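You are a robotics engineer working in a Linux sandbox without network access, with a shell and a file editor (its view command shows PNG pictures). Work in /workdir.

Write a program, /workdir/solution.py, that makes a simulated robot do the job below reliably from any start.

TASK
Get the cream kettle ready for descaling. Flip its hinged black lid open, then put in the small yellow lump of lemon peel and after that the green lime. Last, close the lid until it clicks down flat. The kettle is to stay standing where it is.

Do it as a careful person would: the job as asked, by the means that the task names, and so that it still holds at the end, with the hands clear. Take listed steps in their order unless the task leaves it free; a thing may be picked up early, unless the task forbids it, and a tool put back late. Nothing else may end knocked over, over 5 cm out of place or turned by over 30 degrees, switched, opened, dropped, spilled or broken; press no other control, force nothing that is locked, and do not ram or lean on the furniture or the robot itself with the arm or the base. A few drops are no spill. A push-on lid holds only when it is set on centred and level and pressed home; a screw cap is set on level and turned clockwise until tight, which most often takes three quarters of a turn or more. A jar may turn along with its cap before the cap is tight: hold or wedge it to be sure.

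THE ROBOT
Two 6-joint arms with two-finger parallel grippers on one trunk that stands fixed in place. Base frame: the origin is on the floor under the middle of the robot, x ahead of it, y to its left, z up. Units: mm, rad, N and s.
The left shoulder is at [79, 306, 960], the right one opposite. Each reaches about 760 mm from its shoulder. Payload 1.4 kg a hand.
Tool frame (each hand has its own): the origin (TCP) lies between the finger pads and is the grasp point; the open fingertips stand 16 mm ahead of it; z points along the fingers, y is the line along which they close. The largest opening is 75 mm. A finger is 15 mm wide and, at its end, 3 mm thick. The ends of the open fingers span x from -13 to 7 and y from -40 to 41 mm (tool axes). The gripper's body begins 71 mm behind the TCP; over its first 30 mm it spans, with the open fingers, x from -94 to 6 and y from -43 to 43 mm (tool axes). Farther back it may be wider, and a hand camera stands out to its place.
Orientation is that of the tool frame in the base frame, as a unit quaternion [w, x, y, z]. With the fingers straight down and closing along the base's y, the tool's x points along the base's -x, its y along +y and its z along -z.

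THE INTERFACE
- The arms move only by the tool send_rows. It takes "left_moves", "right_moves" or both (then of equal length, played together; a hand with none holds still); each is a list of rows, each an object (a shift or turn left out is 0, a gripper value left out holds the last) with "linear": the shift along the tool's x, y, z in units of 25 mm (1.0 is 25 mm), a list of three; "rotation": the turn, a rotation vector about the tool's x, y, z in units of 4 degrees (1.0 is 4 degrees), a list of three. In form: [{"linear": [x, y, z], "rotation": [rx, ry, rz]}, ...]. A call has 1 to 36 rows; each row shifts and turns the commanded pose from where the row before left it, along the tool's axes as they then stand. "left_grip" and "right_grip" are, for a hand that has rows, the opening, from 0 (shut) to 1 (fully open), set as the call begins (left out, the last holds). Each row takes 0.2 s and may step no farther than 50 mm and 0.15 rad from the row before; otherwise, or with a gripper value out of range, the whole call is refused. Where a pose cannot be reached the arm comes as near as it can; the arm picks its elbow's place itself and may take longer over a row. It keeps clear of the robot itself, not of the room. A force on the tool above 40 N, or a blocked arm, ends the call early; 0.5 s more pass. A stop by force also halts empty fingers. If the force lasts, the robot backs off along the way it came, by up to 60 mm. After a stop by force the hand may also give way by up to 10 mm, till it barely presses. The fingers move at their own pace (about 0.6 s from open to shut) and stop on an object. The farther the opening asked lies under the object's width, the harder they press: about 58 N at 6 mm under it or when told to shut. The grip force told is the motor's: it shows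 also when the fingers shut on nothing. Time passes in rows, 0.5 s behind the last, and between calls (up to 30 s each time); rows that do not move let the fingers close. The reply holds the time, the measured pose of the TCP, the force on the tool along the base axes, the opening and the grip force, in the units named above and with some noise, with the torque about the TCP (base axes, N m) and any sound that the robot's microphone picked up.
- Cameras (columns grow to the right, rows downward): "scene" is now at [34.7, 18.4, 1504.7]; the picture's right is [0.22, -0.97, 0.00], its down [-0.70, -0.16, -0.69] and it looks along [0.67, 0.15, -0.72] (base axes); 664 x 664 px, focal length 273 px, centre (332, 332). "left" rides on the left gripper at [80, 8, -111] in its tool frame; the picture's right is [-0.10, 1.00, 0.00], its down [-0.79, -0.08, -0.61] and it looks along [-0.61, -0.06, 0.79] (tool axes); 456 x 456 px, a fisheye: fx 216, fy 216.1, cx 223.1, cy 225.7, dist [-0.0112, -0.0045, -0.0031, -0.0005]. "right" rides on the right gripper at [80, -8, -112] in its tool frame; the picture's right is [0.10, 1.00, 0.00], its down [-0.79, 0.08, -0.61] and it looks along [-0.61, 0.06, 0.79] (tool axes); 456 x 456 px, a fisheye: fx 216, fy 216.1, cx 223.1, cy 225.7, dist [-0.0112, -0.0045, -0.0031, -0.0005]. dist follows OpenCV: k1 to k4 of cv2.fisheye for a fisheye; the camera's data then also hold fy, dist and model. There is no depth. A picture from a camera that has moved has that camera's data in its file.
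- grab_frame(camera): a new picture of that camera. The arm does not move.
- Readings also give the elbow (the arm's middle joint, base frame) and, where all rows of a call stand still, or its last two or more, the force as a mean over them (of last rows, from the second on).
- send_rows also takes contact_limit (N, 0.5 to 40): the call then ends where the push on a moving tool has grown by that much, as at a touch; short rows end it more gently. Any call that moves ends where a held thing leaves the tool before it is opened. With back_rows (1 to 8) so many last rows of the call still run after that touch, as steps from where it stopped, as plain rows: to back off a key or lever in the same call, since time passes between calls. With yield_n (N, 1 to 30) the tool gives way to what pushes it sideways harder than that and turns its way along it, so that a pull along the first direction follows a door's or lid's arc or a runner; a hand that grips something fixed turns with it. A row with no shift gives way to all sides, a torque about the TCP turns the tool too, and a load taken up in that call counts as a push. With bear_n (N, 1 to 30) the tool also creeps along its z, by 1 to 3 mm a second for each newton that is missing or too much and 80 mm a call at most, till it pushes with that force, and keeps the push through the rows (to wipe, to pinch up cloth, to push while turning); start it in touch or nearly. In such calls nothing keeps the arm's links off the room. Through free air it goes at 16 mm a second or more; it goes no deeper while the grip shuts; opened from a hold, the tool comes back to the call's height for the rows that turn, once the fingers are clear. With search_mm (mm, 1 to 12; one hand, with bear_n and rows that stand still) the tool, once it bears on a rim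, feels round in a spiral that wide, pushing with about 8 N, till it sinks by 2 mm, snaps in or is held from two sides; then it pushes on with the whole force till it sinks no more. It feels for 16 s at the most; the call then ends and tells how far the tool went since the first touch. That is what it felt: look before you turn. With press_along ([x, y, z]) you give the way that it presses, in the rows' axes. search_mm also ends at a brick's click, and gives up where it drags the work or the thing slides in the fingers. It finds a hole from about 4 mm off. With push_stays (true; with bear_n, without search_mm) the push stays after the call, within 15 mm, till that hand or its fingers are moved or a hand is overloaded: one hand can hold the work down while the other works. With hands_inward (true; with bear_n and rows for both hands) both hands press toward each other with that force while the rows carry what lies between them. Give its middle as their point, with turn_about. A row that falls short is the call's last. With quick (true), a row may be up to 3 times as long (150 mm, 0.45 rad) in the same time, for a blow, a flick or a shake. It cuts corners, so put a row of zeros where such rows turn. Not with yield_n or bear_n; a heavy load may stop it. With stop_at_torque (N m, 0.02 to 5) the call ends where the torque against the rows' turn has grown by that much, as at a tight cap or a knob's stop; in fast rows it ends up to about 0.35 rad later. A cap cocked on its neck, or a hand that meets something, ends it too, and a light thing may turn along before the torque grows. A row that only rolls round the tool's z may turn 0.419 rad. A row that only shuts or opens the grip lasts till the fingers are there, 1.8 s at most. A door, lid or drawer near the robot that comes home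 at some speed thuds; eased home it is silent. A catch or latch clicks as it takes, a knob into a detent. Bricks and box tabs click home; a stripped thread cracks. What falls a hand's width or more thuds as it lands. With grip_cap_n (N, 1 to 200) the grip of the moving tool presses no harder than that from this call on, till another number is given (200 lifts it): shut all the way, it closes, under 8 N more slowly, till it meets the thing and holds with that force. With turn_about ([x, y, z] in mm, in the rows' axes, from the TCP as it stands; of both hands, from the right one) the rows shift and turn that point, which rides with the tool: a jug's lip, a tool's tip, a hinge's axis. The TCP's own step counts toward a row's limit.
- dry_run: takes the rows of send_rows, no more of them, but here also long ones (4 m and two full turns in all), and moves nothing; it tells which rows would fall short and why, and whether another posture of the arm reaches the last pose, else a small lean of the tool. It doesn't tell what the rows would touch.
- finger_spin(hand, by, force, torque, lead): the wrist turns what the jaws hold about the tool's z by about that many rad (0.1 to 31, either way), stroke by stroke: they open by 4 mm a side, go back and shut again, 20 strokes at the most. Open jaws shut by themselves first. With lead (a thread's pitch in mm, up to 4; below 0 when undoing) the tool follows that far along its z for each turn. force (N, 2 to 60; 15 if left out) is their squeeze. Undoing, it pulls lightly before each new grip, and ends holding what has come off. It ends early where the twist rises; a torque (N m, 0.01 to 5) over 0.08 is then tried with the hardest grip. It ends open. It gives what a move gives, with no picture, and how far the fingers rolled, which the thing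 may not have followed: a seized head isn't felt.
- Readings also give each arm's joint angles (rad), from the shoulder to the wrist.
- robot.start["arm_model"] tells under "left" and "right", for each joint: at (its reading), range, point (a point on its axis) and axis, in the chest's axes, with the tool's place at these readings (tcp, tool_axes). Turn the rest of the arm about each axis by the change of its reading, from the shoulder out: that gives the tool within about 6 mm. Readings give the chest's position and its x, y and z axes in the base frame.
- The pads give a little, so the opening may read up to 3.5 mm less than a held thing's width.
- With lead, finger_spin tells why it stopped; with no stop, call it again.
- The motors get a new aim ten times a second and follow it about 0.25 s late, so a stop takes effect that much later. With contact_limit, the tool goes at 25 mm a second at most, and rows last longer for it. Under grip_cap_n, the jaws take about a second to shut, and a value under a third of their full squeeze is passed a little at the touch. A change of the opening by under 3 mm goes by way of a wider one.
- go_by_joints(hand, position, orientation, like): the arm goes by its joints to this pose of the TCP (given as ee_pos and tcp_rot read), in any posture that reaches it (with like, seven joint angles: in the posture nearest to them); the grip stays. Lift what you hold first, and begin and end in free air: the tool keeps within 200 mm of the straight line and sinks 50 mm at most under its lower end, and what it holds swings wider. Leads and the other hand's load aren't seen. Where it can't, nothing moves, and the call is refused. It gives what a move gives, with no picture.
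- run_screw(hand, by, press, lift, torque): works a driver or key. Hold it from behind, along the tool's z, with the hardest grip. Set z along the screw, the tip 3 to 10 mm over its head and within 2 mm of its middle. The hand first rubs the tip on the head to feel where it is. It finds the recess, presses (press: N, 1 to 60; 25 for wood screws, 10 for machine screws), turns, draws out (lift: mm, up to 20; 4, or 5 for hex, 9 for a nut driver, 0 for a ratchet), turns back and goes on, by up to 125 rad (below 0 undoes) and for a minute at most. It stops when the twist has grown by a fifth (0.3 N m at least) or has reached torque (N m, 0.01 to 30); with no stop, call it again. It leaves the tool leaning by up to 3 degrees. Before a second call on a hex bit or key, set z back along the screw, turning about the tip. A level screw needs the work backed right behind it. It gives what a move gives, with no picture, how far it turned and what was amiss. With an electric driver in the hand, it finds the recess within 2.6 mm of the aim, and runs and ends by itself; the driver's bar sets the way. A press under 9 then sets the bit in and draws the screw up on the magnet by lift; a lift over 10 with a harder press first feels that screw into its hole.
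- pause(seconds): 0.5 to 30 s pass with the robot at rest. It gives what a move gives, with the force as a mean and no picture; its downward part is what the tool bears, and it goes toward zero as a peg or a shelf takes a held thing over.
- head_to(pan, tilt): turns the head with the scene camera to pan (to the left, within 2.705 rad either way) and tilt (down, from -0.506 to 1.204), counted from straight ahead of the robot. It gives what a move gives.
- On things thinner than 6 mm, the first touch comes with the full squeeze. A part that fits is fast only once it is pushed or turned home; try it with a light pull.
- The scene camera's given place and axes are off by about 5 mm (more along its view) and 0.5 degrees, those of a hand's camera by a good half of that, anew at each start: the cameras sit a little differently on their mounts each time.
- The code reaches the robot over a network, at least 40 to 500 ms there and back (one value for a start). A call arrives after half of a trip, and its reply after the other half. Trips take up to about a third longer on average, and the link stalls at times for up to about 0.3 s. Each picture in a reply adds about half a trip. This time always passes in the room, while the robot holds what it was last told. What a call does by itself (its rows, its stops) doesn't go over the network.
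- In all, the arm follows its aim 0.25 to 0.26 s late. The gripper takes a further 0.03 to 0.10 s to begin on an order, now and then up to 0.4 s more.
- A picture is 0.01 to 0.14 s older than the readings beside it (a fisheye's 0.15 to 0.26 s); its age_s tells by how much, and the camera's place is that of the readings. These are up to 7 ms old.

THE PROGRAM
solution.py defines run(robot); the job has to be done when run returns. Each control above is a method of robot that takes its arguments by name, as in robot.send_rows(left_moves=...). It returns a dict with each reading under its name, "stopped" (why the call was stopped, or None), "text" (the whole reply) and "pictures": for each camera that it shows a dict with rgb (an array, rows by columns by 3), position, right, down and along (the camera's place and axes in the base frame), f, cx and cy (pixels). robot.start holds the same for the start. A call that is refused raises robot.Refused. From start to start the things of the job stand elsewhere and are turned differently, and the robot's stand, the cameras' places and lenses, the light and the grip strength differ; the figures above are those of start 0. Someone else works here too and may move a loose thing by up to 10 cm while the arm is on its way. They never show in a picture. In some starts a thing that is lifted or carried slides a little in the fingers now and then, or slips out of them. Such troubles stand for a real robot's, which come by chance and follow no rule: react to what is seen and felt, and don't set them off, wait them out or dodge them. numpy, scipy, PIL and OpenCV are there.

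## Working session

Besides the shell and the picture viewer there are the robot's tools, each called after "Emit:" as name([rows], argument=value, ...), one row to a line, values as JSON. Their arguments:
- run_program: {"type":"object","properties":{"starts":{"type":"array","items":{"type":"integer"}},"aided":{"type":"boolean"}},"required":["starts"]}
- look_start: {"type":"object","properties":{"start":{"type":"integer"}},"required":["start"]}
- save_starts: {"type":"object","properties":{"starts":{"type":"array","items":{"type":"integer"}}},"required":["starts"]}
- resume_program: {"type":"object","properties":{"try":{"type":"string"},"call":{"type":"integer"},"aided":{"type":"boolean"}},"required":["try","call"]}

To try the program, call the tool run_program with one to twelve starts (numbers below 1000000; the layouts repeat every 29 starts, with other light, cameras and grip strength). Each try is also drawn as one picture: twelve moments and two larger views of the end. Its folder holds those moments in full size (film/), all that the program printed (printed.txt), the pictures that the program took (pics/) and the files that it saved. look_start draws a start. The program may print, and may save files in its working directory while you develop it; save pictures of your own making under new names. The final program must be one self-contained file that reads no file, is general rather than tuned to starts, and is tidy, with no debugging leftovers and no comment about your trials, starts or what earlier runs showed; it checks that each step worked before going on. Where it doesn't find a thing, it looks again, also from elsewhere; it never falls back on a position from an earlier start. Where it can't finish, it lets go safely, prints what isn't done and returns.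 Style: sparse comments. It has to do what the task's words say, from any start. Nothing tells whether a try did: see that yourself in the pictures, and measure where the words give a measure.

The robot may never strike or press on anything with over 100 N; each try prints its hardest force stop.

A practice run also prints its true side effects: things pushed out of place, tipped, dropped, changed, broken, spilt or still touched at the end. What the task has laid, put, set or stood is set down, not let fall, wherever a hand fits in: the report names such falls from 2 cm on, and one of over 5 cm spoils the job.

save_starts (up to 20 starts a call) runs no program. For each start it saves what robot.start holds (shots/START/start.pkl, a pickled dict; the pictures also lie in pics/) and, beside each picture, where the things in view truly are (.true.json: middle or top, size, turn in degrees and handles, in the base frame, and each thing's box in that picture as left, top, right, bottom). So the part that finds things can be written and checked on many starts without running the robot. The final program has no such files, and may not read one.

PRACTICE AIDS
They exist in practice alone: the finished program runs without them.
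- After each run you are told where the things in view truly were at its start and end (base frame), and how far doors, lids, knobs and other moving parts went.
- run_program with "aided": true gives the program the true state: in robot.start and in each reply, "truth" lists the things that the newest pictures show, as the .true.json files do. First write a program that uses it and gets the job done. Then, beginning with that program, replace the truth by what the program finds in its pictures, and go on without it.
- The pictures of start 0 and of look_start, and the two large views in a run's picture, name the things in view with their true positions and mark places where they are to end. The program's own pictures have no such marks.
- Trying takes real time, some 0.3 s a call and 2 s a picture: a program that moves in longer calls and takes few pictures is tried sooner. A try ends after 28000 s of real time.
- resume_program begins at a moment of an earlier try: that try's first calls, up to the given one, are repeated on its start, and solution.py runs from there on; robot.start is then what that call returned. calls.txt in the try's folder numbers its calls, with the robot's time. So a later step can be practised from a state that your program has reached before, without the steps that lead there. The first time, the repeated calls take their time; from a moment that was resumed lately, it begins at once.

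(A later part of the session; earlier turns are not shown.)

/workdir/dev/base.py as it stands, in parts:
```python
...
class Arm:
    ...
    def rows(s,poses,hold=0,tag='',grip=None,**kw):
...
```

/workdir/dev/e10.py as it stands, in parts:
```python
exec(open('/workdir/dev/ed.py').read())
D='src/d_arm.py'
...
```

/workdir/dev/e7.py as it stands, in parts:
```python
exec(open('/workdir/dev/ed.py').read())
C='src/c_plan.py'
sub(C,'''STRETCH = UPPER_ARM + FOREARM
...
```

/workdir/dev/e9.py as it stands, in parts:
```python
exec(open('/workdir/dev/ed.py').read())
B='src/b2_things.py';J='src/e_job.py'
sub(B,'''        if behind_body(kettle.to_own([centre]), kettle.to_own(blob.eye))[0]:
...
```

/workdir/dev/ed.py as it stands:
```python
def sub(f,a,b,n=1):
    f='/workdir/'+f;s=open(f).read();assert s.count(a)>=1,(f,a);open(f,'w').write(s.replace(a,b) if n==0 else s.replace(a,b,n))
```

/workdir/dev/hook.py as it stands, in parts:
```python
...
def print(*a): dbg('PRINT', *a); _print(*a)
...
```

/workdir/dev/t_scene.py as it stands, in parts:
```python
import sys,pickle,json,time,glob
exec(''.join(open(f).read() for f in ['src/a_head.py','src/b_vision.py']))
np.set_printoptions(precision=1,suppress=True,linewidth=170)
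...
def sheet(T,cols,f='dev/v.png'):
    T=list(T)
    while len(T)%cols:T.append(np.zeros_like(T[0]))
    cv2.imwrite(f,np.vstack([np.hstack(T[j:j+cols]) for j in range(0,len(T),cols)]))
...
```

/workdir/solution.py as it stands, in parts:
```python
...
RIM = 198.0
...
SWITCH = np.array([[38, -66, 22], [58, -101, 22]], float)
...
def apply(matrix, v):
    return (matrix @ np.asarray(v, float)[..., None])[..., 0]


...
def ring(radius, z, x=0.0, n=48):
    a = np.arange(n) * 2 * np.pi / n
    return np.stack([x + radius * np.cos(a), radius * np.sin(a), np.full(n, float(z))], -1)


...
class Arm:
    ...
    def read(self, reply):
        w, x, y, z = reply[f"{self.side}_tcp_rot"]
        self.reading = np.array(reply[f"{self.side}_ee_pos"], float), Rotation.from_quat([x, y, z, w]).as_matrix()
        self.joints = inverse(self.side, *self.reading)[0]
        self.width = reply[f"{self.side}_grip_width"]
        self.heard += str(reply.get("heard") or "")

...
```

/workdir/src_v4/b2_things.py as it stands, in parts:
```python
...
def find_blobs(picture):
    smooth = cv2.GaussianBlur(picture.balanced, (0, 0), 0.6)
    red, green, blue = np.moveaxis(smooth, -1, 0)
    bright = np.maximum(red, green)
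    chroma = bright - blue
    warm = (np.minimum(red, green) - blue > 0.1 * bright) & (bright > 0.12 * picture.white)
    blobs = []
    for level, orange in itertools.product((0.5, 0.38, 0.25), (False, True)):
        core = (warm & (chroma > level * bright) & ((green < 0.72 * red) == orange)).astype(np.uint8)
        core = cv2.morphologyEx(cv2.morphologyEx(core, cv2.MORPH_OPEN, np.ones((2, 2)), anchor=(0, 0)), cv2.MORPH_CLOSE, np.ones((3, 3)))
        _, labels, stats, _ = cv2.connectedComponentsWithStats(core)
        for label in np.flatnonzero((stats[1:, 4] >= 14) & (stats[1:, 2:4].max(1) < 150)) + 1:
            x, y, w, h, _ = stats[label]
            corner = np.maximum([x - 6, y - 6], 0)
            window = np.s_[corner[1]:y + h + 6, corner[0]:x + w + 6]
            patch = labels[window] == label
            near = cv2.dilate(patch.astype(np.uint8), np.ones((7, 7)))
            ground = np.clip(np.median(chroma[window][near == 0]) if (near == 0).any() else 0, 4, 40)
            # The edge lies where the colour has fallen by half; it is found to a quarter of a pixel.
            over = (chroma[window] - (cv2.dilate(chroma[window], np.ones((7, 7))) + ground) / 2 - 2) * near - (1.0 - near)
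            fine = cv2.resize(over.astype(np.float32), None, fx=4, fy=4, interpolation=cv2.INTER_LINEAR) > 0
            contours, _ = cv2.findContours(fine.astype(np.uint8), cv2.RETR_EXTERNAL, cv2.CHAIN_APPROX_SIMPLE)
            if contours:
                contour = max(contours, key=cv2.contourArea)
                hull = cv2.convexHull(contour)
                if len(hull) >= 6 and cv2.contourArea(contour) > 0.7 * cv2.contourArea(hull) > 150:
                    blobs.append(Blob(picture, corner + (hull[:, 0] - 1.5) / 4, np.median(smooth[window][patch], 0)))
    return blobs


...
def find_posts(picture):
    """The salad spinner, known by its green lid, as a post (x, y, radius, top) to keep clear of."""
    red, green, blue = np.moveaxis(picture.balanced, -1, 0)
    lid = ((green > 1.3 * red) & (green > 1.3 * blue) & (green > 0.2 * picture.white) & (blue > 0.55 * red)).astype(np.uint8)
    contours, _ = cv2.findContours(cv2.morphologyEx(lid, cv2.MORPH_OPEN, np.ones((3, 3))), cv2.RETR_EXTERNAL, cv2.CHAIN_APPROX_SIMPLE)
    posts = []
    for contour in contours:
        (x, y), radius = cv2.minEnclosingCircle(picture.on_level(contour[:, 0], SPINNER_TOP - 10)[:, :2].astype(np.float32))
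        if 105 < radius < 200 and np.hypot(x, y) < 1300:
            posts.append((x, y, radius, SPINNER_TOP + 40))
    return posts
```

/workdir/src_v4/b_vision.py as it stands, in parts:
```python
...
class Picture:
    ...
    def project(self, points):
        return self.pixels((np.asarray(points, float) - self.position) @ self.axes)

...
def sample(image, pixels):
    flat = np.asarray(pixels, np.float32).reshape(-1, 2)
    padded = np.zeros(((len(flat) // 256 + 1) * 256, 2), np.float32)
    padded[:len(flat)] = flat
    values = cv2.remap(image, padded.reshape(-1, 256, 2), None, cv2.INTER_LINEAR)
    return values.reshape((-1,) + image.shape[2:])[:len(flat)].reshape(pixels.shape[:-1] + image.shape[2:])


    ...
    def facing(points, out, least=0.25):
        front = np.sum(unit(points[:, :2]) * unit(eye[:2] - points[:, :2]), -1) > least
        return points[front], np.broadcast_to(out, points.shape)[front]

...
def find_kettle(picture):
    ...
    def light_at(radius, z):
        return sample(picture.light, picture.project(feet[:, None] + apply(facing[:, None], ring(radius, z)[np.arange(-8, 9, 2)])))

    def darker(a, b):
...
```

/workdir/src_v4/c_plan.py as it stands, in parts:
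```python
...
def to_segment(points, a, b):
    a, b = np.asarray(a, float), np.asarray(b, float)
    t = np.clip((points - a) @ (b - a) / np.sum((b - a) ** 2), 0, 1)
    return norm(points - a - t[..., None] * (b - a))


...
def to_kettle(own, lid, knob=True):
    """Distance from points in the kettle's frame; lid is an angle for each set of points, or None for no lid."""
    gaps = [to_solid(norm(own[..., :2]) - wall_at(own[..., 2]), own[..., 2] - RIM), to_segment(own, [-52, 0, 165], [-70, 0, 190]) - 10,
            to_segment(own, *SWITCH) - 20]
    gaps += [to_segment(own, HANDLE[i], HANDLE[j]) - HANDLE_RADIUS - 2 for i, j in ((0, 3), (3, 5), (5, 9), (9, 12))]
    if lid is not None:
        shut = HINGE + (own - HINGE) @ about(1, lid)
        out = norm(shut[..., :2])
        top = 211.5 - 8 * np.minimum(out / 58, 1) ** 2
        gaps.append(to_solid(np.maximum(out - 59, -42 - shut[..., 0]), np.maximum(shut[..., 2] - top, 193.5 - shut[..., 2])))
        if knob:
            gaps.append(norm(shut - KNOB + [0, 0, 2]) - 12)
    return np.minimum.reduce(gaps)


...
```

```bash
cd /workdir && cat > /tmp/e2.py <<'EOF'
exec(open('/workdir/dev/ed.py').read())
sub('src/b2_things.py','''        core = cv2.morphologyEx(cv2.morphologyEx(core, cv2.MORPH_OPEN, np.ones((2, 2)), anchor=(0, 0)), cv2.MORPH_CLOSE, np.ones((3, 3)))
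''','''        core = cv2.morphologyEx(core, cv2.MORPH_OPEN, np.ones((2, 2)), anchor=(0, 0))
        core = cv2.morphologyEx(core, cv2.MORPH_CLOSE, np.ones((3, 3)))
''')
sub('src/b2_things.py','''    contours, _ = cv2.findContours(cv2.morphologyEx(lid, cv2.MORPH_OPEN, np.ones((3, 3))), cv2.RETR_EXTERNAL, cv2.CHAIN_APPROX_SIMPLE)
''','''    lid = cv2.morphologyEx(lid, cv2.MORPH_OPEN, np.ones((3, 3)))
    contours, _ = cv2.findContours(lid, cv2.RETR_EXTERNAL, cv2.CHAIN_APPROX_SIMPLE)
''')
sub('src/b_vision.py','''        return sample(picture.light, picture.project(feet[:, None] + apply(facing[:, None], ring(radius, z)[np.arange(-8, 9, 2)])))
''','''        near_side = ring(radius, z)[np.arange(-8, 9, 2)]
        return sample(picture.light, picture.project(feet[:, None] + apply(facing[:, None], near_side)))
''')
sub('src/c_plan.py','''own[..., 2] - RIM), to_segment(own, [-52, 0, 165], [-70, 0, 190]) - 10,
            to_segment(own, *SWITCH) - 20]''','''own[..., 2] - RIM),
            to_segment(own, [-52, 0, 165], [-70, 0, 190]) - 10, to_segment(own, *SWITCH) - 20]''')
EOF
python3 /tmp/e2.py && ./build.sh final && cp solution.py dev/final_a.py
```

```text
1680 lines
```

Emit:
run_program(starts=[200,201,202,203,204,205,206,207,208,209,210,211], aided=false)

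```text
start 200: the program ran to its end; ended at 174 s after 83 calls; force stops 0; side effects: none; picture: runs/035_start200/film.png
truly, at the start (base frame, mm): kettle lid middle [445.0, 81.0, 1113.0], turned to -0.0 degrees (shut 0.0, open 82.0); lemon peel middle [657.0, 282.0, 925.0], turned -78.0 degrees; kettle middle [445.0, 53.0, 1012.0], turned -89.0 degrees; lime middle [642.0, -206.0, 937.0], turned 160.0 degrees; carrot end middle [460.0, -197.0, 925.0], turned 0.0 degrees; top snack drawer middle [585.0, 115.0, 746.0], slid to 0.0 (shut 0.0, open 475.0); kettle switch middle [349.0, 27.0, 936.0], turned to -0.0 degrees (shut 0.0, open 14.0)
truly, at the end (base frame, mm): kettle lid middle [445.0, 80.0, 1113.0], turned to -0.0 degrees (shut 0.0, open 82.0); lemon peel middle [476.0, 45.0, 953.0], turned -155.0 degrees; kettle middle [445.0, 52.0, 1012.0], turned -89.0 degrees; carrot end middle [460.0, -197.0, 925.0], turned 0.0 degrees
truly, parts that move: kettle lid turns from 0 (shut) to 82 (open) degrees: -0 at the start, -0 to 82 on the way, -0 at the end; top snack drawer slides from 0 (shut) to 475 (open) mm: 0 at the start, 0 to 0 on the way, 0 at the end; kettle switch turns from 0 (shut) to 14 (open) degrees: -0 at the start, -0 to -0 on the way, 0 at the end; salad spinner crank turns from 0 (shut) to 360 (open) degrees: 0 at the start, 0 to 0 on the way, 0 at the end; spinner basket turns from 0 (shut) to 360 (open) degrees: 0 at the start, 0 to 0 on the way, 0 at the end; salad spinner lid turns from 0 (shut) to 100 (open) degrees: -0 at the start, -0 to -0 on the way, -0 at the end
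Done: the lemon peel and the lime are in the kettle, and its lid is shut.

start 201: the program ran to its end; ended at 168 s after 85 calls; force stops 0; side effects: none; picture: runs/035_start201/film.png
truly, at the start (base frame, mm): kettle lid middle [555.0, 14.0, 1113.0], turned to -0.0 degrees (shut 0.0, open 82.0); lemon peel middle [728.0, 173.0, 925.0], turned 120.0 degrees; kettle middle [571.0, 37.0, 1012.0], turned 55.0 degrees; lime middle [566.0, -240.0, 937.0], turned 174.0 degrees; carrot end middle [412.0, -168.0, 925.0], turned -45.0 degrees; kettle switch middle [664.0, 0.0, 936.0], turned to -0.0 degrees (shut 0.0, open 14.0); salad spinner middle [728.0, -432.0, 991.0], turned 135.0 degrees
truly, at the end (base frame, mm): kettle lid middle [555.0, 14.0, 1113.0], turned to -0.0 degrees (shut 0.0, open 82.0); kettle middle [571.0, 37.0, 1012.0], turned 54.0 degrees; carrot end middle [412.0, -168.0, 925.0], turned -45.0 degrees; salad spinner crank middle [729.0, -418.0, 1085.0], turned to 0.0 degrees (shut 0.0, open 360.0); salad spinner middle [728.0, -432.0, 991.0], turned 135.0 degrees; salad spinner lid middle [737.0, -423.0, 1065.0], turned to -0.0 degrees (shut 0.0, open 100.0); spinner basket middle [735.0, -424.0, 976.0], turned to 0.0 degrees (shut 0.0, open 360.0)
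truly, parts that move: kettle lid turns from 0 (shut) to 82 (open) degrees: -0 at the start, -0 to 82 on the way, -0 at the end; kettle switch turns from 0 (shut) to 14 (open) degrees: -0 at the start, -0 to -0 on the way, 0 at the end; spinner basket turns from 0 (shut) to 360 (open) degrees: 0 at the start, 0 to 0 on the way, 0 at the end; salad spinner crank turns from 0 (shut) to 360 (open) degrees: 0 at the start, 0 to 0 on the way, 0 at the end; salad spinner lid turns from 0 (shut) to 100 (open) degrees: -0 at the start, -0 to -0 on the way, -0 at the end; top snack drawer slides from 0 (shut) to 475 (open) mm: 0 at the start, 0 to 0 on the way, 0 at the end
Done: the lemon peel and the lime are in the kettle, and its lid is shut.

start 202: the program ran to its end; ended at 173 s after 79 calls; force stops 0; side effects: none; picture: runs/035_start202/film.png
truly, at the start (base frame, mm): kettle lid middle [564.0, -48.0, 1113.0], turned to -0.0 degrees (shut 0.0, open 82.0); lemon peel middle [576.0, 241.0, 925.0], turned -131.0 degrees; kettle middle [566.0, -20.0, 1012.0], turned 86.0 degrees; lime middle [695.0, -249.0, 937.0], turned -128.0 degrees; carrot end middle [560.0, -290.0, 925.0], turned 0.0 degrees; top snack drawer middle [685.0, 215.0, 746.0], slid to 0.0 (shut 0.0, open 475.0); kettle switch middle [664.0, -2.0, 936.0], turned to -0.0 degrees (shut 0.0, open 14.0)
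truly, at the end (base frame, mm): kettle lid middle [564.0, -46.0, 1113.0], turned to -0.0 degrees (shut 0.0, open 82.0); kettle middle [566.0, -18.0, 1012.0], turned 87.0 degrees; carrot end middle [560.0, -290.0, 925.0], turned 0.0 degrees
truly, parts that move: kettle lid turns from 0 (shut) to 82 (open) degrees: -0 at the start, -0 to 82 on the way, -0 at the end; top snack drawer slides from 0 (shut) to 475 (open) mm: 0 at the start, 0 to 0 on the way, 0 at the end; kettle switch turns from 0 (shut) to 14 (open) degrees: -0 at the start, -0 to -0 on the way, 0 at the end; salad spinner crank turns from 0 (shut) to 360 (open) degrees: 0 at the start, 0 to 0 on the way, 0 at the end; salad spinner lid turns from 0 (shut) to 100 (open) degrees: -0 at the start, -0 to -0 on the way, -0 at the end; spinner basket turns from 0 (shut) to 360 (open) degrees: 0 at the start, 0 to 0 on the way, 0 at the end
Done: the lemon peel and the lime are in the kettle, and its lid is shut.

start 203: the program ran to its end; ended at 156 s after 84 calls; force stops 0; side effects: none; picture: runs/035_start203/film.png
truly, at the start (base frame, mm): kettle lid middle [539.0, 141.0, 1113.0], turned to -0.0 degrees (shut 0.0, open 82.0); lemon peel middle [687.0, 300.0, 925.0], turned -94.0 degrees; kettle middle [540.0, 169.0, 1012.0], turned 90.0 degrees; lime middle [455.0, -43.0, 937.0], turned 169.0 degrees; carrot end middle [460.0, -142.0, 925.0], turned 0.0 degrees; kettle switch middle [637.0, 193.0, 936.0], turned to -0.0 degrees (shut 0.0, open 14.0); top snack drawer middle [585.0, 115.0, 746.0], slid to 0.0 (shut 0.0, open 475.0)
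truly, at the end (base frame, mm): kettle lid middle [539.0, 142.0, 1113.0], turned to -0.0 degrees (shut 0.0, open 82.0); kettle middle [540.0, 170.0, 1012.0], turned 90.0 degrees; carrot end middle [460.0, -142.0, 925.0], turned 0.0 degrees
truly, parts that move: kettle lid turns from 0 (shut) to 82 (open) degrees: -0 at the start, -0 to 82 on the way, -0 at the end; kettle switch turns from 0 (shut) to 14 (open) degrees: -0 at the start, -0 to -0 on the way, 0 at the end; top snack drawer slides from 0 (shut) to 475 (open) mm: 0 at the start, 0 to 0 on the way, 0 at the end; top utensil drawer slides from 0 (shut) to 475 (open) mm: 0 at the start, 0 to 0 on the way, 0 at the end
Done: the lemon peel and the lime are in the kettle, and its lid is shut.

start 204: the program ran to its end; ended at 160 s after 80 calls; force stops 0; side effects: none; picture: runs/035_start204/film.png
truly, at the start (base frame, mm): kettle lid middle [552.0, -83.0, 1113.0], turned to -0.0 degrees (shut 0.0, open 82.0); lemon peel middle [583.0, 133.0, 925.0], turned 171.0 degrees; kettle middle [557.0, -55.0, 1012.0], turned 81.0 degrees; lime middle [660.0, -266.0, 937.0], turned -73.0 degrees; carrot end middle [409.0, -320.0, 925.0], turned 0.0 degrees; top snack drawer middle [585.0, 115.0, 746.0], slid to 0.0 (shut 0.0, open 475.0)
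truly, at the end (base frame, mm): kettle lid middle [553.0, -81.0, 1113.0], turned to -0.0 degrees (shut 0.0, open 82.0); kettle middle [558.0, -53.0, 1012.0], turned 81.0 degrees; carrot end middle [409.0, -320.0, 925.0], turned 0.0 degrees
truly, parts that move: kettle lid turns from 0 (shut) to 82 (open) degrees: -0 at the start, -0 to 82 on the way, -0 at the end; top snack drawer slides from 0 (shut) to 475 (open) mm: 0 at the start, 0 to 0 on the way, 0 at the end; salad spinner crank turns from 0 (shut) to 360 (open) degrees: 0 at the start, 0 to 0 on the way, 0 at the end; salad spinner lid turns from 0 (shut) to 100 (open) degrees: -0 at the start, -0 to -0 on the way, -0 at the end; spinner basket turns from 0 (shut) to 360 (open) degrees: 0 at the start, 0 to 0 on the way, 0 at the end; middle snack drawer slides from 0 (shut) to 475 (open) mm: 0 at the start, 0 to 0 on the way, 0 at the end; kettle switch turns from 0 (shut) to 14 (open) degrees: 0 at the start, 0 to 0 on the way, 0 at the end
Done: the lemon peel and the lime are in the kettle, and its lid is shut.

start 205: the program ran to its end; ended at 164 s after 82 calls; force stops 0; side effects: none; picture: runs/035_start205/film.png
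truly, at the start (base frame, mm): kettle lid middle [539.0, 137.0, 1113.0], turned to -0.0 degrees (shut 0.0, open 82.0); lemon peel middle [661.0, 289.0, 925.0], turned -175.0 degrees; kettle middle [540.0, 165.0, 1012.0], turned 90.0 degrees; lime middle [528.0, -16.0, 937.0], turned -157.0 degrees; carrot end middle [460.0, -146.0, 925.0], turned 0.0 degrees; top snack drawer middle [585.0, 115.0, 746.0], slid to 0.0 (shut 0.0, open 475.0)
truly, at the end (base frame, mm): kettle lid middle [540.0, 138.0, 1113.0], turned to -0.0 degrees (shut 0.0, open 82.0); kettle middle [540.0, 166.0, 1012.0], turned 90.0 degrees; carrot end middle [460.0, -146.0, 925.0], turned 0.0 degrees
truly, parts that move: kettle lid turns from 0 (shut) to 82 (open) degrees: -0 at the start, -0 to 82 on the way, -0 at the end; top snack drawer slides from 0 (shut) to 475 (open) mm: 0 at the start, 0 to 0 on the way, 0 at the end; kettle switch turns from 0 (shut) to 14 (open) degrees: 0 at the start, 0 to 0 on the way, 0 at the end; top utensil drawer slides from 0 (shut) to 475 (open) mm: 0 at the start, 0 to 0 on the way, 0 at the end; spinner basket turns from 0 (shut) to 360 (open) degrees: 0 at the start, 0 to 0 on the way, 0 at the end; salad spinner crank turns from 0 (shut) to 360 (open) degrees: 0 at the start, 0 to 0 on the way, 0 at the end; salad spinner lid turns from 0 (shut) to 100 (open) degrees: -0 at the start, -0 to -0 on the way, -0 at the end
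Done: the lemon peel and the lime are in the kettle, and its lid is shut.

start 206: the program ran to its end; ended at 159 s after 78 calls; force stops 0; side effects: none; picture: runs/035_start206/film.png
truly, at the start (base frame, mm): kettle lid middle [414.0, -61.0, 1113.0], turned to -0.0 degrees (shut 0.0, open 82.0); lemon peel middle [510.0, 208.0, 925.0], turned 170.0 degrees; kettle middle [412.0, -89.0, 1012.0], turned -94.0 degrees; lime middle [646.0, -239.0, 937.0], turned -38.0 degrees; carrot end middle [460.0, -362.0, 925.0], turned 0.0 degrees; kettle switch middle [314.0, -107.0, 936.0], turned to -0.0 degrees (shut 0.0, open 14.0); top snack drawer middle [585.0, 115.0, 746.0], slid to 0.0 (shut 0.0, open 475.0)
truly, at the end (base frame, mm): kettle lid middle [414.0, -62.0, 1113.0], turned to -0.0 degrees (shut 0.0, open 82.0); lemon peel middle [436.0, -114.0, 951.0], turned 93.0 degrees; kettle middle [412.0, -89.0, 1012.0], turned -94.0 degrees; carrot end middle [460.0, -362.0, 925.0], turned 0.0 degrees; kettle switch middle [314.0, -107.0, 936.0], turned to 0.0 degrees (shut 0.0, open 14.0)
truly, parts that move: kettle lid turns from 0 (shut) to 82 (open) degrees: -0 at the start, -0 to 82 on the way, -0 at the end; kettle switch turns from 0 (shut) to 14 (open) degrees: -0 at the start, -0 to -0 on the way, 0 at the end; top snack drawer slides from 0 (shut) to 475 (open) mm: 0 at the start, 0 to 0 on the way, 0 at the end; spinner basket turns from 0 (shut) to 360 (open) degrees: 0 at the start, 0 to 0 on the way, 0 at the end; salad spinner crank turns from 0 (shut) to 360 (open) degrees: 0 at the start, 0 to 0 on the way, 0 at the end; salad spinner lid turns from 0 (shut) to 100 (open) degrees: -0 at the start, -0 to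 -0 on the way, -0 at the end
Done: the lemon peel and the lime are in the kettle, and its lid is shut.

start 207: the program ran to its end; ended at 209 s after 93 calls; force stops 0; side effects: none; picture: runs/035_start207/film.png
truly, at the start (base frame, mm): kettle lid middle [501.0, 3.0, 1113.0], turned to -0.0 degrees (shut 0.0, open 82.0); lemon peel middle [530.0, 138.0, 925.0], turned 88.0 degrees; kettle middle [529.0, 5.0, 1012.0], turned 5.0 degrees; lime middle [609.0, -224.0, 937.0], turned -155.0 degrees; carrot end middle [460.0, -231.0, 925.0], turned 0.0 degrees; top snack drawer middle [585.0, 65.0, 746.0], slid to 0.0 (shut 0.0, open 475.0); kettle switch middle [561.0, -90.0, 936.0], turned to -0.0 degrees (shut 0.0, open 14.0)
truly, at the end (base frame, mm): kettle lid middle [501.0, 3.0, 1113.0], turned to -0.0 degrees (shut 0.0, open 82.0); kettle middle [529.0, 4.0, 1012.0], turned 5.0 degrees; carrot end middle [460.0, -231.0, 925.0], turned 0.0 degrees
truly, parts that move: kettle lid turns from 0 (shut) to 82 (open) degrees: -0 at the start, -0 to 82 on the way, -0 at the end; top snack drawer slides from 0 (shut) to 475 (open) mm: 0 at the start, 0 to 0 on the way, 0 at the end; kettle switch turns from 0 (shut) to 14 (open) degrees: -0 at the start, -0 to -0 on the way, 0 at the end; salad spinner crank turns from 0 (shut) to 360 (open) degrees: 0 at the start, 0 to 0 on the way, 0 at the end; salad spinner lid turns from 0 (shut) to 100 (open) degrees: -0 at the start, -0 to -0 on the way, -0 at the end; middle snack drawer slides from 0 (shut) to 475 (open) mm: 0 at the start, 0 to 0 on the way, 0 at the end; spinner basket turns from 0 (shut) to 360 (open) degrees: 0 at the start, 0 to 0 on the way, 0 at the end
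Done: the lemon peel and the lime are in the kettle, and its lid is shut.

start 208: the program ran to its end; ended at 170 s after 85 calls; force stops 0; side effects: none; picture: runs/035_start208/film.png
truly, at the start (base frame, mm): kettle lid middle [460.0, -118.0, 1113.0], turned to -0.0 degrees (shut 0.0, open 82.0); lemon peel middle [579.0, 57.0, 925.0], turned 164.0 degrees; kettle middle [488.0, -120.0, 1012.0], turned -4.0 degrees; lime middle [553.0, -383.0, 937.0], turned -6.0 degrees; carrot end middle [350.0, -370.0, 925.0], turned 0.0 degrees; kettle switch middle [505.0, -218.0, 936.0], turned to -0.0 degrees (shut 0.0, open 14.0); top snack drawer middle [535.0, 65.0, 746.0], slid to 0.0 (shut 0.0, open 475.0)
truly, at the end (base frame, mm): kettle lid middle [460.0, -118.0, 1113.0], turned to -0.0 degrees (shut 0.0, open 82.0); lemon peel middle [502.0, -149.0, 953.0], turned 165.0 degrees; kettle middle [488.0, -120.0, 1012.0], turned -4.0 degrees; lime middle [477.0, -119.0, 952.0], turned 10.0 degrees; carrot end middle [350.0, -370.0, 925.0], turned 0.0 degrees; kettle switch middle [505.0, -218.0, 936.0], turned to 0.0 degrees (shut 0.0, open 14.0)
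truly, parts that move: kettle lid turns from 0 (shut) to 82 (open) degrees: -0 at the start, -0 to 82 on the way, -0 at the end; kettle switch turns from 0 (shut) to 14 (open) degrees: -0 at the start, -0 to -0 on the way, 0 at the end; top snack drawer slides from 0 (shut) to 475 (open) mm: 0 at the start, 0 to 0 on the way, 0 at the end; salad spinner crank turns from 0 (shut) to 360 (open) degrees: 0 at the start, 0 to 0 on the way, 0 at the end; salad spinner lid turns from 0 (shut) to 100 (open) degrees: -0 at the start, -0 to -0 on the way, -0 at the end; spinner basket turns from 0 (shut) to 360 (open) degrees: 0 at the start, 0 to 0 on the way, 0 at the end; middle snack drawer slides from 0 (shut) to 475 (open) mm: 0 at the start, 0 to 0 on the way, 0 at the end
Done: the lemon peel and the lime are in the kettle, and its lid is shut.

start 209: the program ran to its end; ended at 165 s after 78 calls; force stops 0; side effects: none; picture: runs/035_start209/film.png
truly, at the start (base frame, mm): kettle lid middle [450.0, 54.0, 1113.0], turned to -0.0 degrees (shut 0.0, open 82.0); lemon peel middle [567.0, 307.0, 925.0], turned 130.0 degrees; kettle middle [466.0, 77.0, 1012.0], turned 57.0 degrees; lime middle [680.0, -194.0, 937.0], turned 97.0 degrees; carrot end middle [460.0, -215.0, 925.0], turned 0.0 degrees; top snack drawer middle [585.0, 165.0, 746.0], slid to 0.0 (shut 0.0, open 475.0); kettle switch middle [560.0, 45.0, 936.0], turned to -0.0 degrees (shut 0.0, open 14.0)
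truly, at the end (base frame, mm): kettle lid middle [451.0, 55.0, 1113.0], turned to -0.0 degrees (shut 0.0, open 82.0); kettle middle [466.0, 78.0, 1012.0], turned 57.0 degrees; carrot end middle [460.0, -215.0, 925.0], turned 0.0 degrees
truly, parts that move: kettle lid turns from 0 (shut) to 82 (open) degrees: -0 at the start, -0 to 82 on the way, -0 at the end; top snack drawer slides from 0 (shut) to 475 (open) mm: 0 at the start, 0 to 0 on the way, 0 at the end; kettle switch turns from 0 (shut) to 14 (open) degrees: -0 at the start, -0 to -0 on the way, 0 at the end; salad spinner crank turns from 0 (shut) to 360 (open) degrees: 0 at the start, 0 to 0 on the way, 0 at the end; spinner basket turns from 0 (shut) to 360 (open) degrees: 0 at the start, 0 to 0 on the way, 0 at the end; salad spinner lid turns from 0 (shut) to 100 (open) degrees: -0 at the start, -0 to -0 on the way, -0 at the end
Done: the lemon peel and the lime are in the kettle, and its lid is shut.

start 210: the program ran to its end; ended at 212 s after 83 calls; force stops 0; side effects: none; picture: runs/035_start210/film.png
truly, at the start (base frame, mm): kettle lid middle [579.0, -47.0, 1113.0], turned to -0.0 degrees (shut 0.0, open 82.0); lemon peel middle [677.0, 252.0, 925.0], turned -126.0 degrees; kettle middle [558.0, -66.0, 1012.0], turned -136.0 degrees; lime middle [678.0, -276.0, 937.0], turned 124.0 degrees; carrot end middle [560.0, -264.0, 925.0], turned 0.0 degrees; kettle switch middle [474.0, -14.0, 936.0], turned to -0.0 degrees (shut 0.0, open 14.0); top snack drawer middle [685.0, 115.0, 746.0], slid to 0.0 (shut 0.0, open 475.0)
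truly, at the end (base frame, mm): kettle lid middle [578.0, -48.0, 1113.0], turned to -0.0 degrees (shut 0.0, open 82.0); kettle middle [557.0, -67.0, 1012.0], turned -136.0 degrees; carrot end middle [560.0, -264.0, 925.0], turned 0.0 degrees
truly, parts that move: kettle lid turns from 0 (shut) to 82 (open) degrees: -0 at the start, -0 to 82 on the way, -0 at the end; kettle switch turns from 0 (shut) to 14 (open) degrees: -0 at the start, -0 to -0 on the way, 0 at the end; top snack drawer slides from 0 (shut) to 475 (open) mm: 0 at the start, 0 to 0 on the way, 0 at the end; salad spinner crank turns from 0 (shut) to 360 (open) degrees: 0 at the start, 0 to 0 on the way, 0 at the end; salad spinner lid turns from 0 (shut) to 100 (open) degrees: -0 at the start, -0 to -0 on the way, -0 at the end; spinner basket turns from 0 (shut) to 360 (open) degrees: 0 at the start, 0 to 0 on the way, 0 at the end
Done: the lemon peel and the lime are in the kettle, and its lid is shut.

start 211: the program ran to its end; ended at 200 s after 101 calls; force stops 0; side effects: none; picture: runs/035_start211/film.png
truly, at the start (base frame, mm): kettle lid middle [620.0, 55.0, 1113.0], turned to -0.0 degrees (shut 0.0, open 82.0); lemon peel middle [546.0, 286.0, 925.0], turned -80.0 degrees; kettle middle [596.0, 41.0, 1012.0], turned -150.0 degrees; lime middle [689.0, -277.0, 937.0], turned -72.0 degrees; carrot end middle [560.0, -242.0, 925.0], turned 0.0 degrees; kettle switch middle [527.0, 114.0, 936.0], turned to -0.0 degrees (shut 0.0, open 14.0); top snack drawer middle [685.0, 115.0, 746.0], slid to 0.0 (shut 0.0, open 475.0)
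truly, at the end (base frame, mm): kettle lid middle [620.0, 55.0, 1113.0], turned to -0.0 degrees (shut 0.0, open 82.0); kettle middle [595.0, 41.0, 1012.0], turned -151.0 degrees; carrot end middle [560.0, -242.0, 925.0], turned 0.0 degrees
truly, parts that move: kettle lid turns from 0 (shut) to 82 (open) degrees: -0 at the start, -0 to 82 on the way, -0 at the end; kettle switch turns from 0 (shut) to 14 (open) degrees: -0 at the start, -0 to -0 on the way, 0 at the end; top snack drawer slides from 0 (shut) to 475 (open) mm: 0 at the start, 0 to 0 on the way, 0 at the end; salad spinner crank turns from 0 (shut) to 360 (open) degrees: 0 at the start, 0 to 0 on the way, 0 at the end; spinner basket turns from 0 (shut) to 360 (open) degrees: 0 at the start, 0 to 0 on the way, 0 at the end; salad spinner lid turns from 0 (shut) to 100 (open) degrees: -0 at the start, -0 to -0 on the way, -0 at the end
Done: the lemon peel and the lime are in the kettle, and its lid is shut.
```

```bash
cd /workdir && ls runs/035_start200 runs/035_start200/film runs/035_start200/pics | head -90 && python3 -c "
from PIL import Image; print(Image.open('runs/035_start200/film.png').size)"; cat dev/mv.py; head -c 1500 runs/035_start200/calls.txt
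```

```text
runs/035_start200:
calls.txt
film
film.png
pics
printed.txt
solution.py

runs/035_start200/film:
00_0s.png
01_10s.png
02_33s.png
03_44s.png
04_59s.png
05_73s.png
06_89s.png
07_106s.png
08_132s.png
09_142s.png
10_174s.png
11_174s.png

runs/035_start200/pics:
000_left.json
000_left.png
000_right.json
000_right.png
000_scene.json
000_scene.png
007_scene.json
007_scene.png
010_right.json
010_right.png
012_right.json
012_right.png
019_right.json
019_right.png
021_right.json
021_right.png
027_scene.json
027_scene.png
030_left.json
030_left.png
033_left.json
033_left.png
039_left.json
039_left.png
043_left.json
043_left.png
046_left.json
046_left.png
048_left.json
048_left.png
057_scene.json
057_scene.png
060_right.json
060_right.png
063_right.json
063_right.png
069_right.json
069_right.png
074_right.json
074_right.png
077_right.json
077_right.png
079_right.json
079_right.png
088_scene.json
088_scene.png
090_right.json
090_right.png
093_right.json
093_right.png
101_right.json
101_right.png
104_scene.json
104_scene.png
(1280, 1000)
import sys,cv2,numpy as np,glob,os
# mv.py size cols files...  (no turning for fit_*.jpg; hand pngs are turned upright)
sz=int(sys.argv[1]);cols=int(sys.argv[2]);T=[]
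for g in sys.argv[3:]:
    im=cv2.imread(g)
    if g.endswith(('left.png','right.png')): im=im[::-1,::-1]
    im=cv2.resize(np.ascontiguousarray(im),(sz,sz),interpolation=cv2.INTER_AREA if im.shape[0]>sz else cv2.INTER_CUBIC)
    cv2.putText(im,g.split('/')[-3 if 'pics' in g else -2][:3]+' '+os.path.basename(g)[:-4],(5,20),0,0.6,(0,255,255),2);T.append(im)
while len(T)%cols:T.append(np.zeros_like(T[0]))
cv2.imwrite('/workdir/dev/v.png',np.vstack([np.hstack(T[j:j+cols]) for j in range(0,len(T),cols)]))
1 1.3 s head_to
2 2.8 s send_rows
3 4.2 s send_rows
4 7.2 s send_rows
5 10.2 s send_rows
6 10.4 s grab_frame
7 18.8 s send_rows
8 18.9 s grab_frame
9 20.7 s send_rows
10 20.9 s grab_frame
11 22.8 s send_rows
12 23.9 s send_rows
13 26.9 s send_rows
14 33.3 s send_rows
15 33.5 s grab_frame
16 35.2 s send_rows
17 35.3 s grab_frame
18 36.8 s send_rows
19 38.6 s send_rows
20 44.3 s send_rows
21 44.4 s grab_frame
22 53.4 s send_rows
23 53.5 s grab_frame
24 55.4 s send_rows
25 56.4 s send_rows
26 56.5 s grab_frame
27 58.2 s send_rows
28 59.2 s send_rows
29 60.2 s send_rows
30 61.7 s send_rows
31 61.8 s grab_frame
32 64.6 s send_rows
33 67.2 s send_rows
34 67.4 s grab_frame
35 73.2 s send_rows
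36 73.3 s grab_frame
37 75.3 s send_rows
38 75.5 s grab_frame
39 77.9 s send_rows
40 79.1 s send_rows
41 80.3 s send_rows
42 81.3 s send_rows
43 84.0 s send_rows
44 88.8 s send_rows
45 88.9 s grab_frame
46 99.8 s send_rows
47 99.9 s grab_frame
48 101.8 s send_rows
49 102.8 s send_rows
50 102.9 s grab_frame
51 104.5 s send_rows
52 105.6 s send_rows
53 106.6 s send_rows
54 107.8 s send_rows
55 108.0 s grab_frame
56 109.2 s send_rows
57 112.2 s send_rows
58 114.8 s send_rows
59 114.9 s grab_frame
60 125.5 s send_rows
61 125.6 s grab_frame
62 127.5 s send_rows
63 127.6 s grab_frame
64 129.9 s send_rows
65 130.9 s send_rows
66 132.2 s send_rows
67 133.2 s send_rows
68 135.8 s send_rows
69 142.2 s send_rows
70 142.3 s grab_frame
71 148.5 s send_rows
72 148.6 s grab_frame
73 150.4 s send_rows
74 150.6
```

View /workdir/runs/035_start200/film.png

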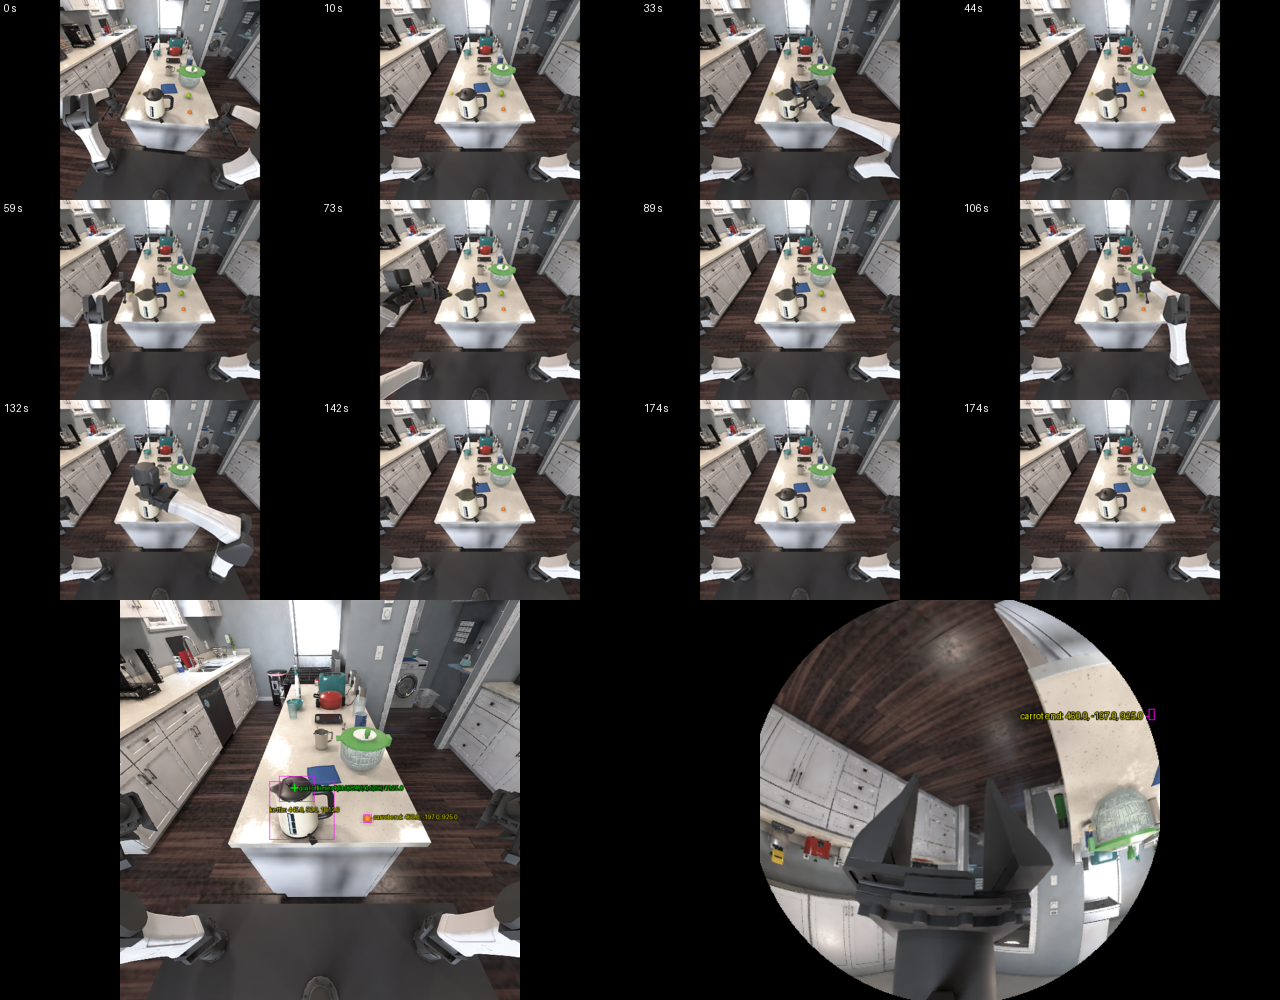

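```bash
cd /workdir && cat > dev/sheet.py <<'EOF'
import sys,glob,cv2,json,numpy as np
# sheet.py RUN starts... : head views (first, after peel, after lime, end), cropped round the work place
run=sys.argv[1];rows=[]
for s in sys.argv[2:]:
    f=[x for x in sorted(glob.glob(f'/workdir/runs/{run}_start{s}/pics/*_scene.png')) if '/000_' not in x]
    T=[]
    for g in [f[0],f[2],f[-2],f[-1]]:
        im=cv2.imread(g)[215:415,200:470];im=cv2.resize(im,(243,180),interpolation=cv2.INTER_AREA)
        cv2.putText(im,f'{s} {g[-13:-10]} /{len(f)}',(3,14),0,0.5,(0,255,255),1);T.append(im)
    rows.append(np.hstack(T))
if len(rows)%2: rows.append(np.zeros_like(rows[0]))
h=len(rows)//2
cv2.imwrite('/workdir/dev/v.png',np.hstack([np.vstack(rows[:h]),np.vstack(rows[h:])]))
EOF
python3 dev/sheet.py 035 200 201 202 203 204 205 206 207 208 209 210 211
```

```text
(no output)
```

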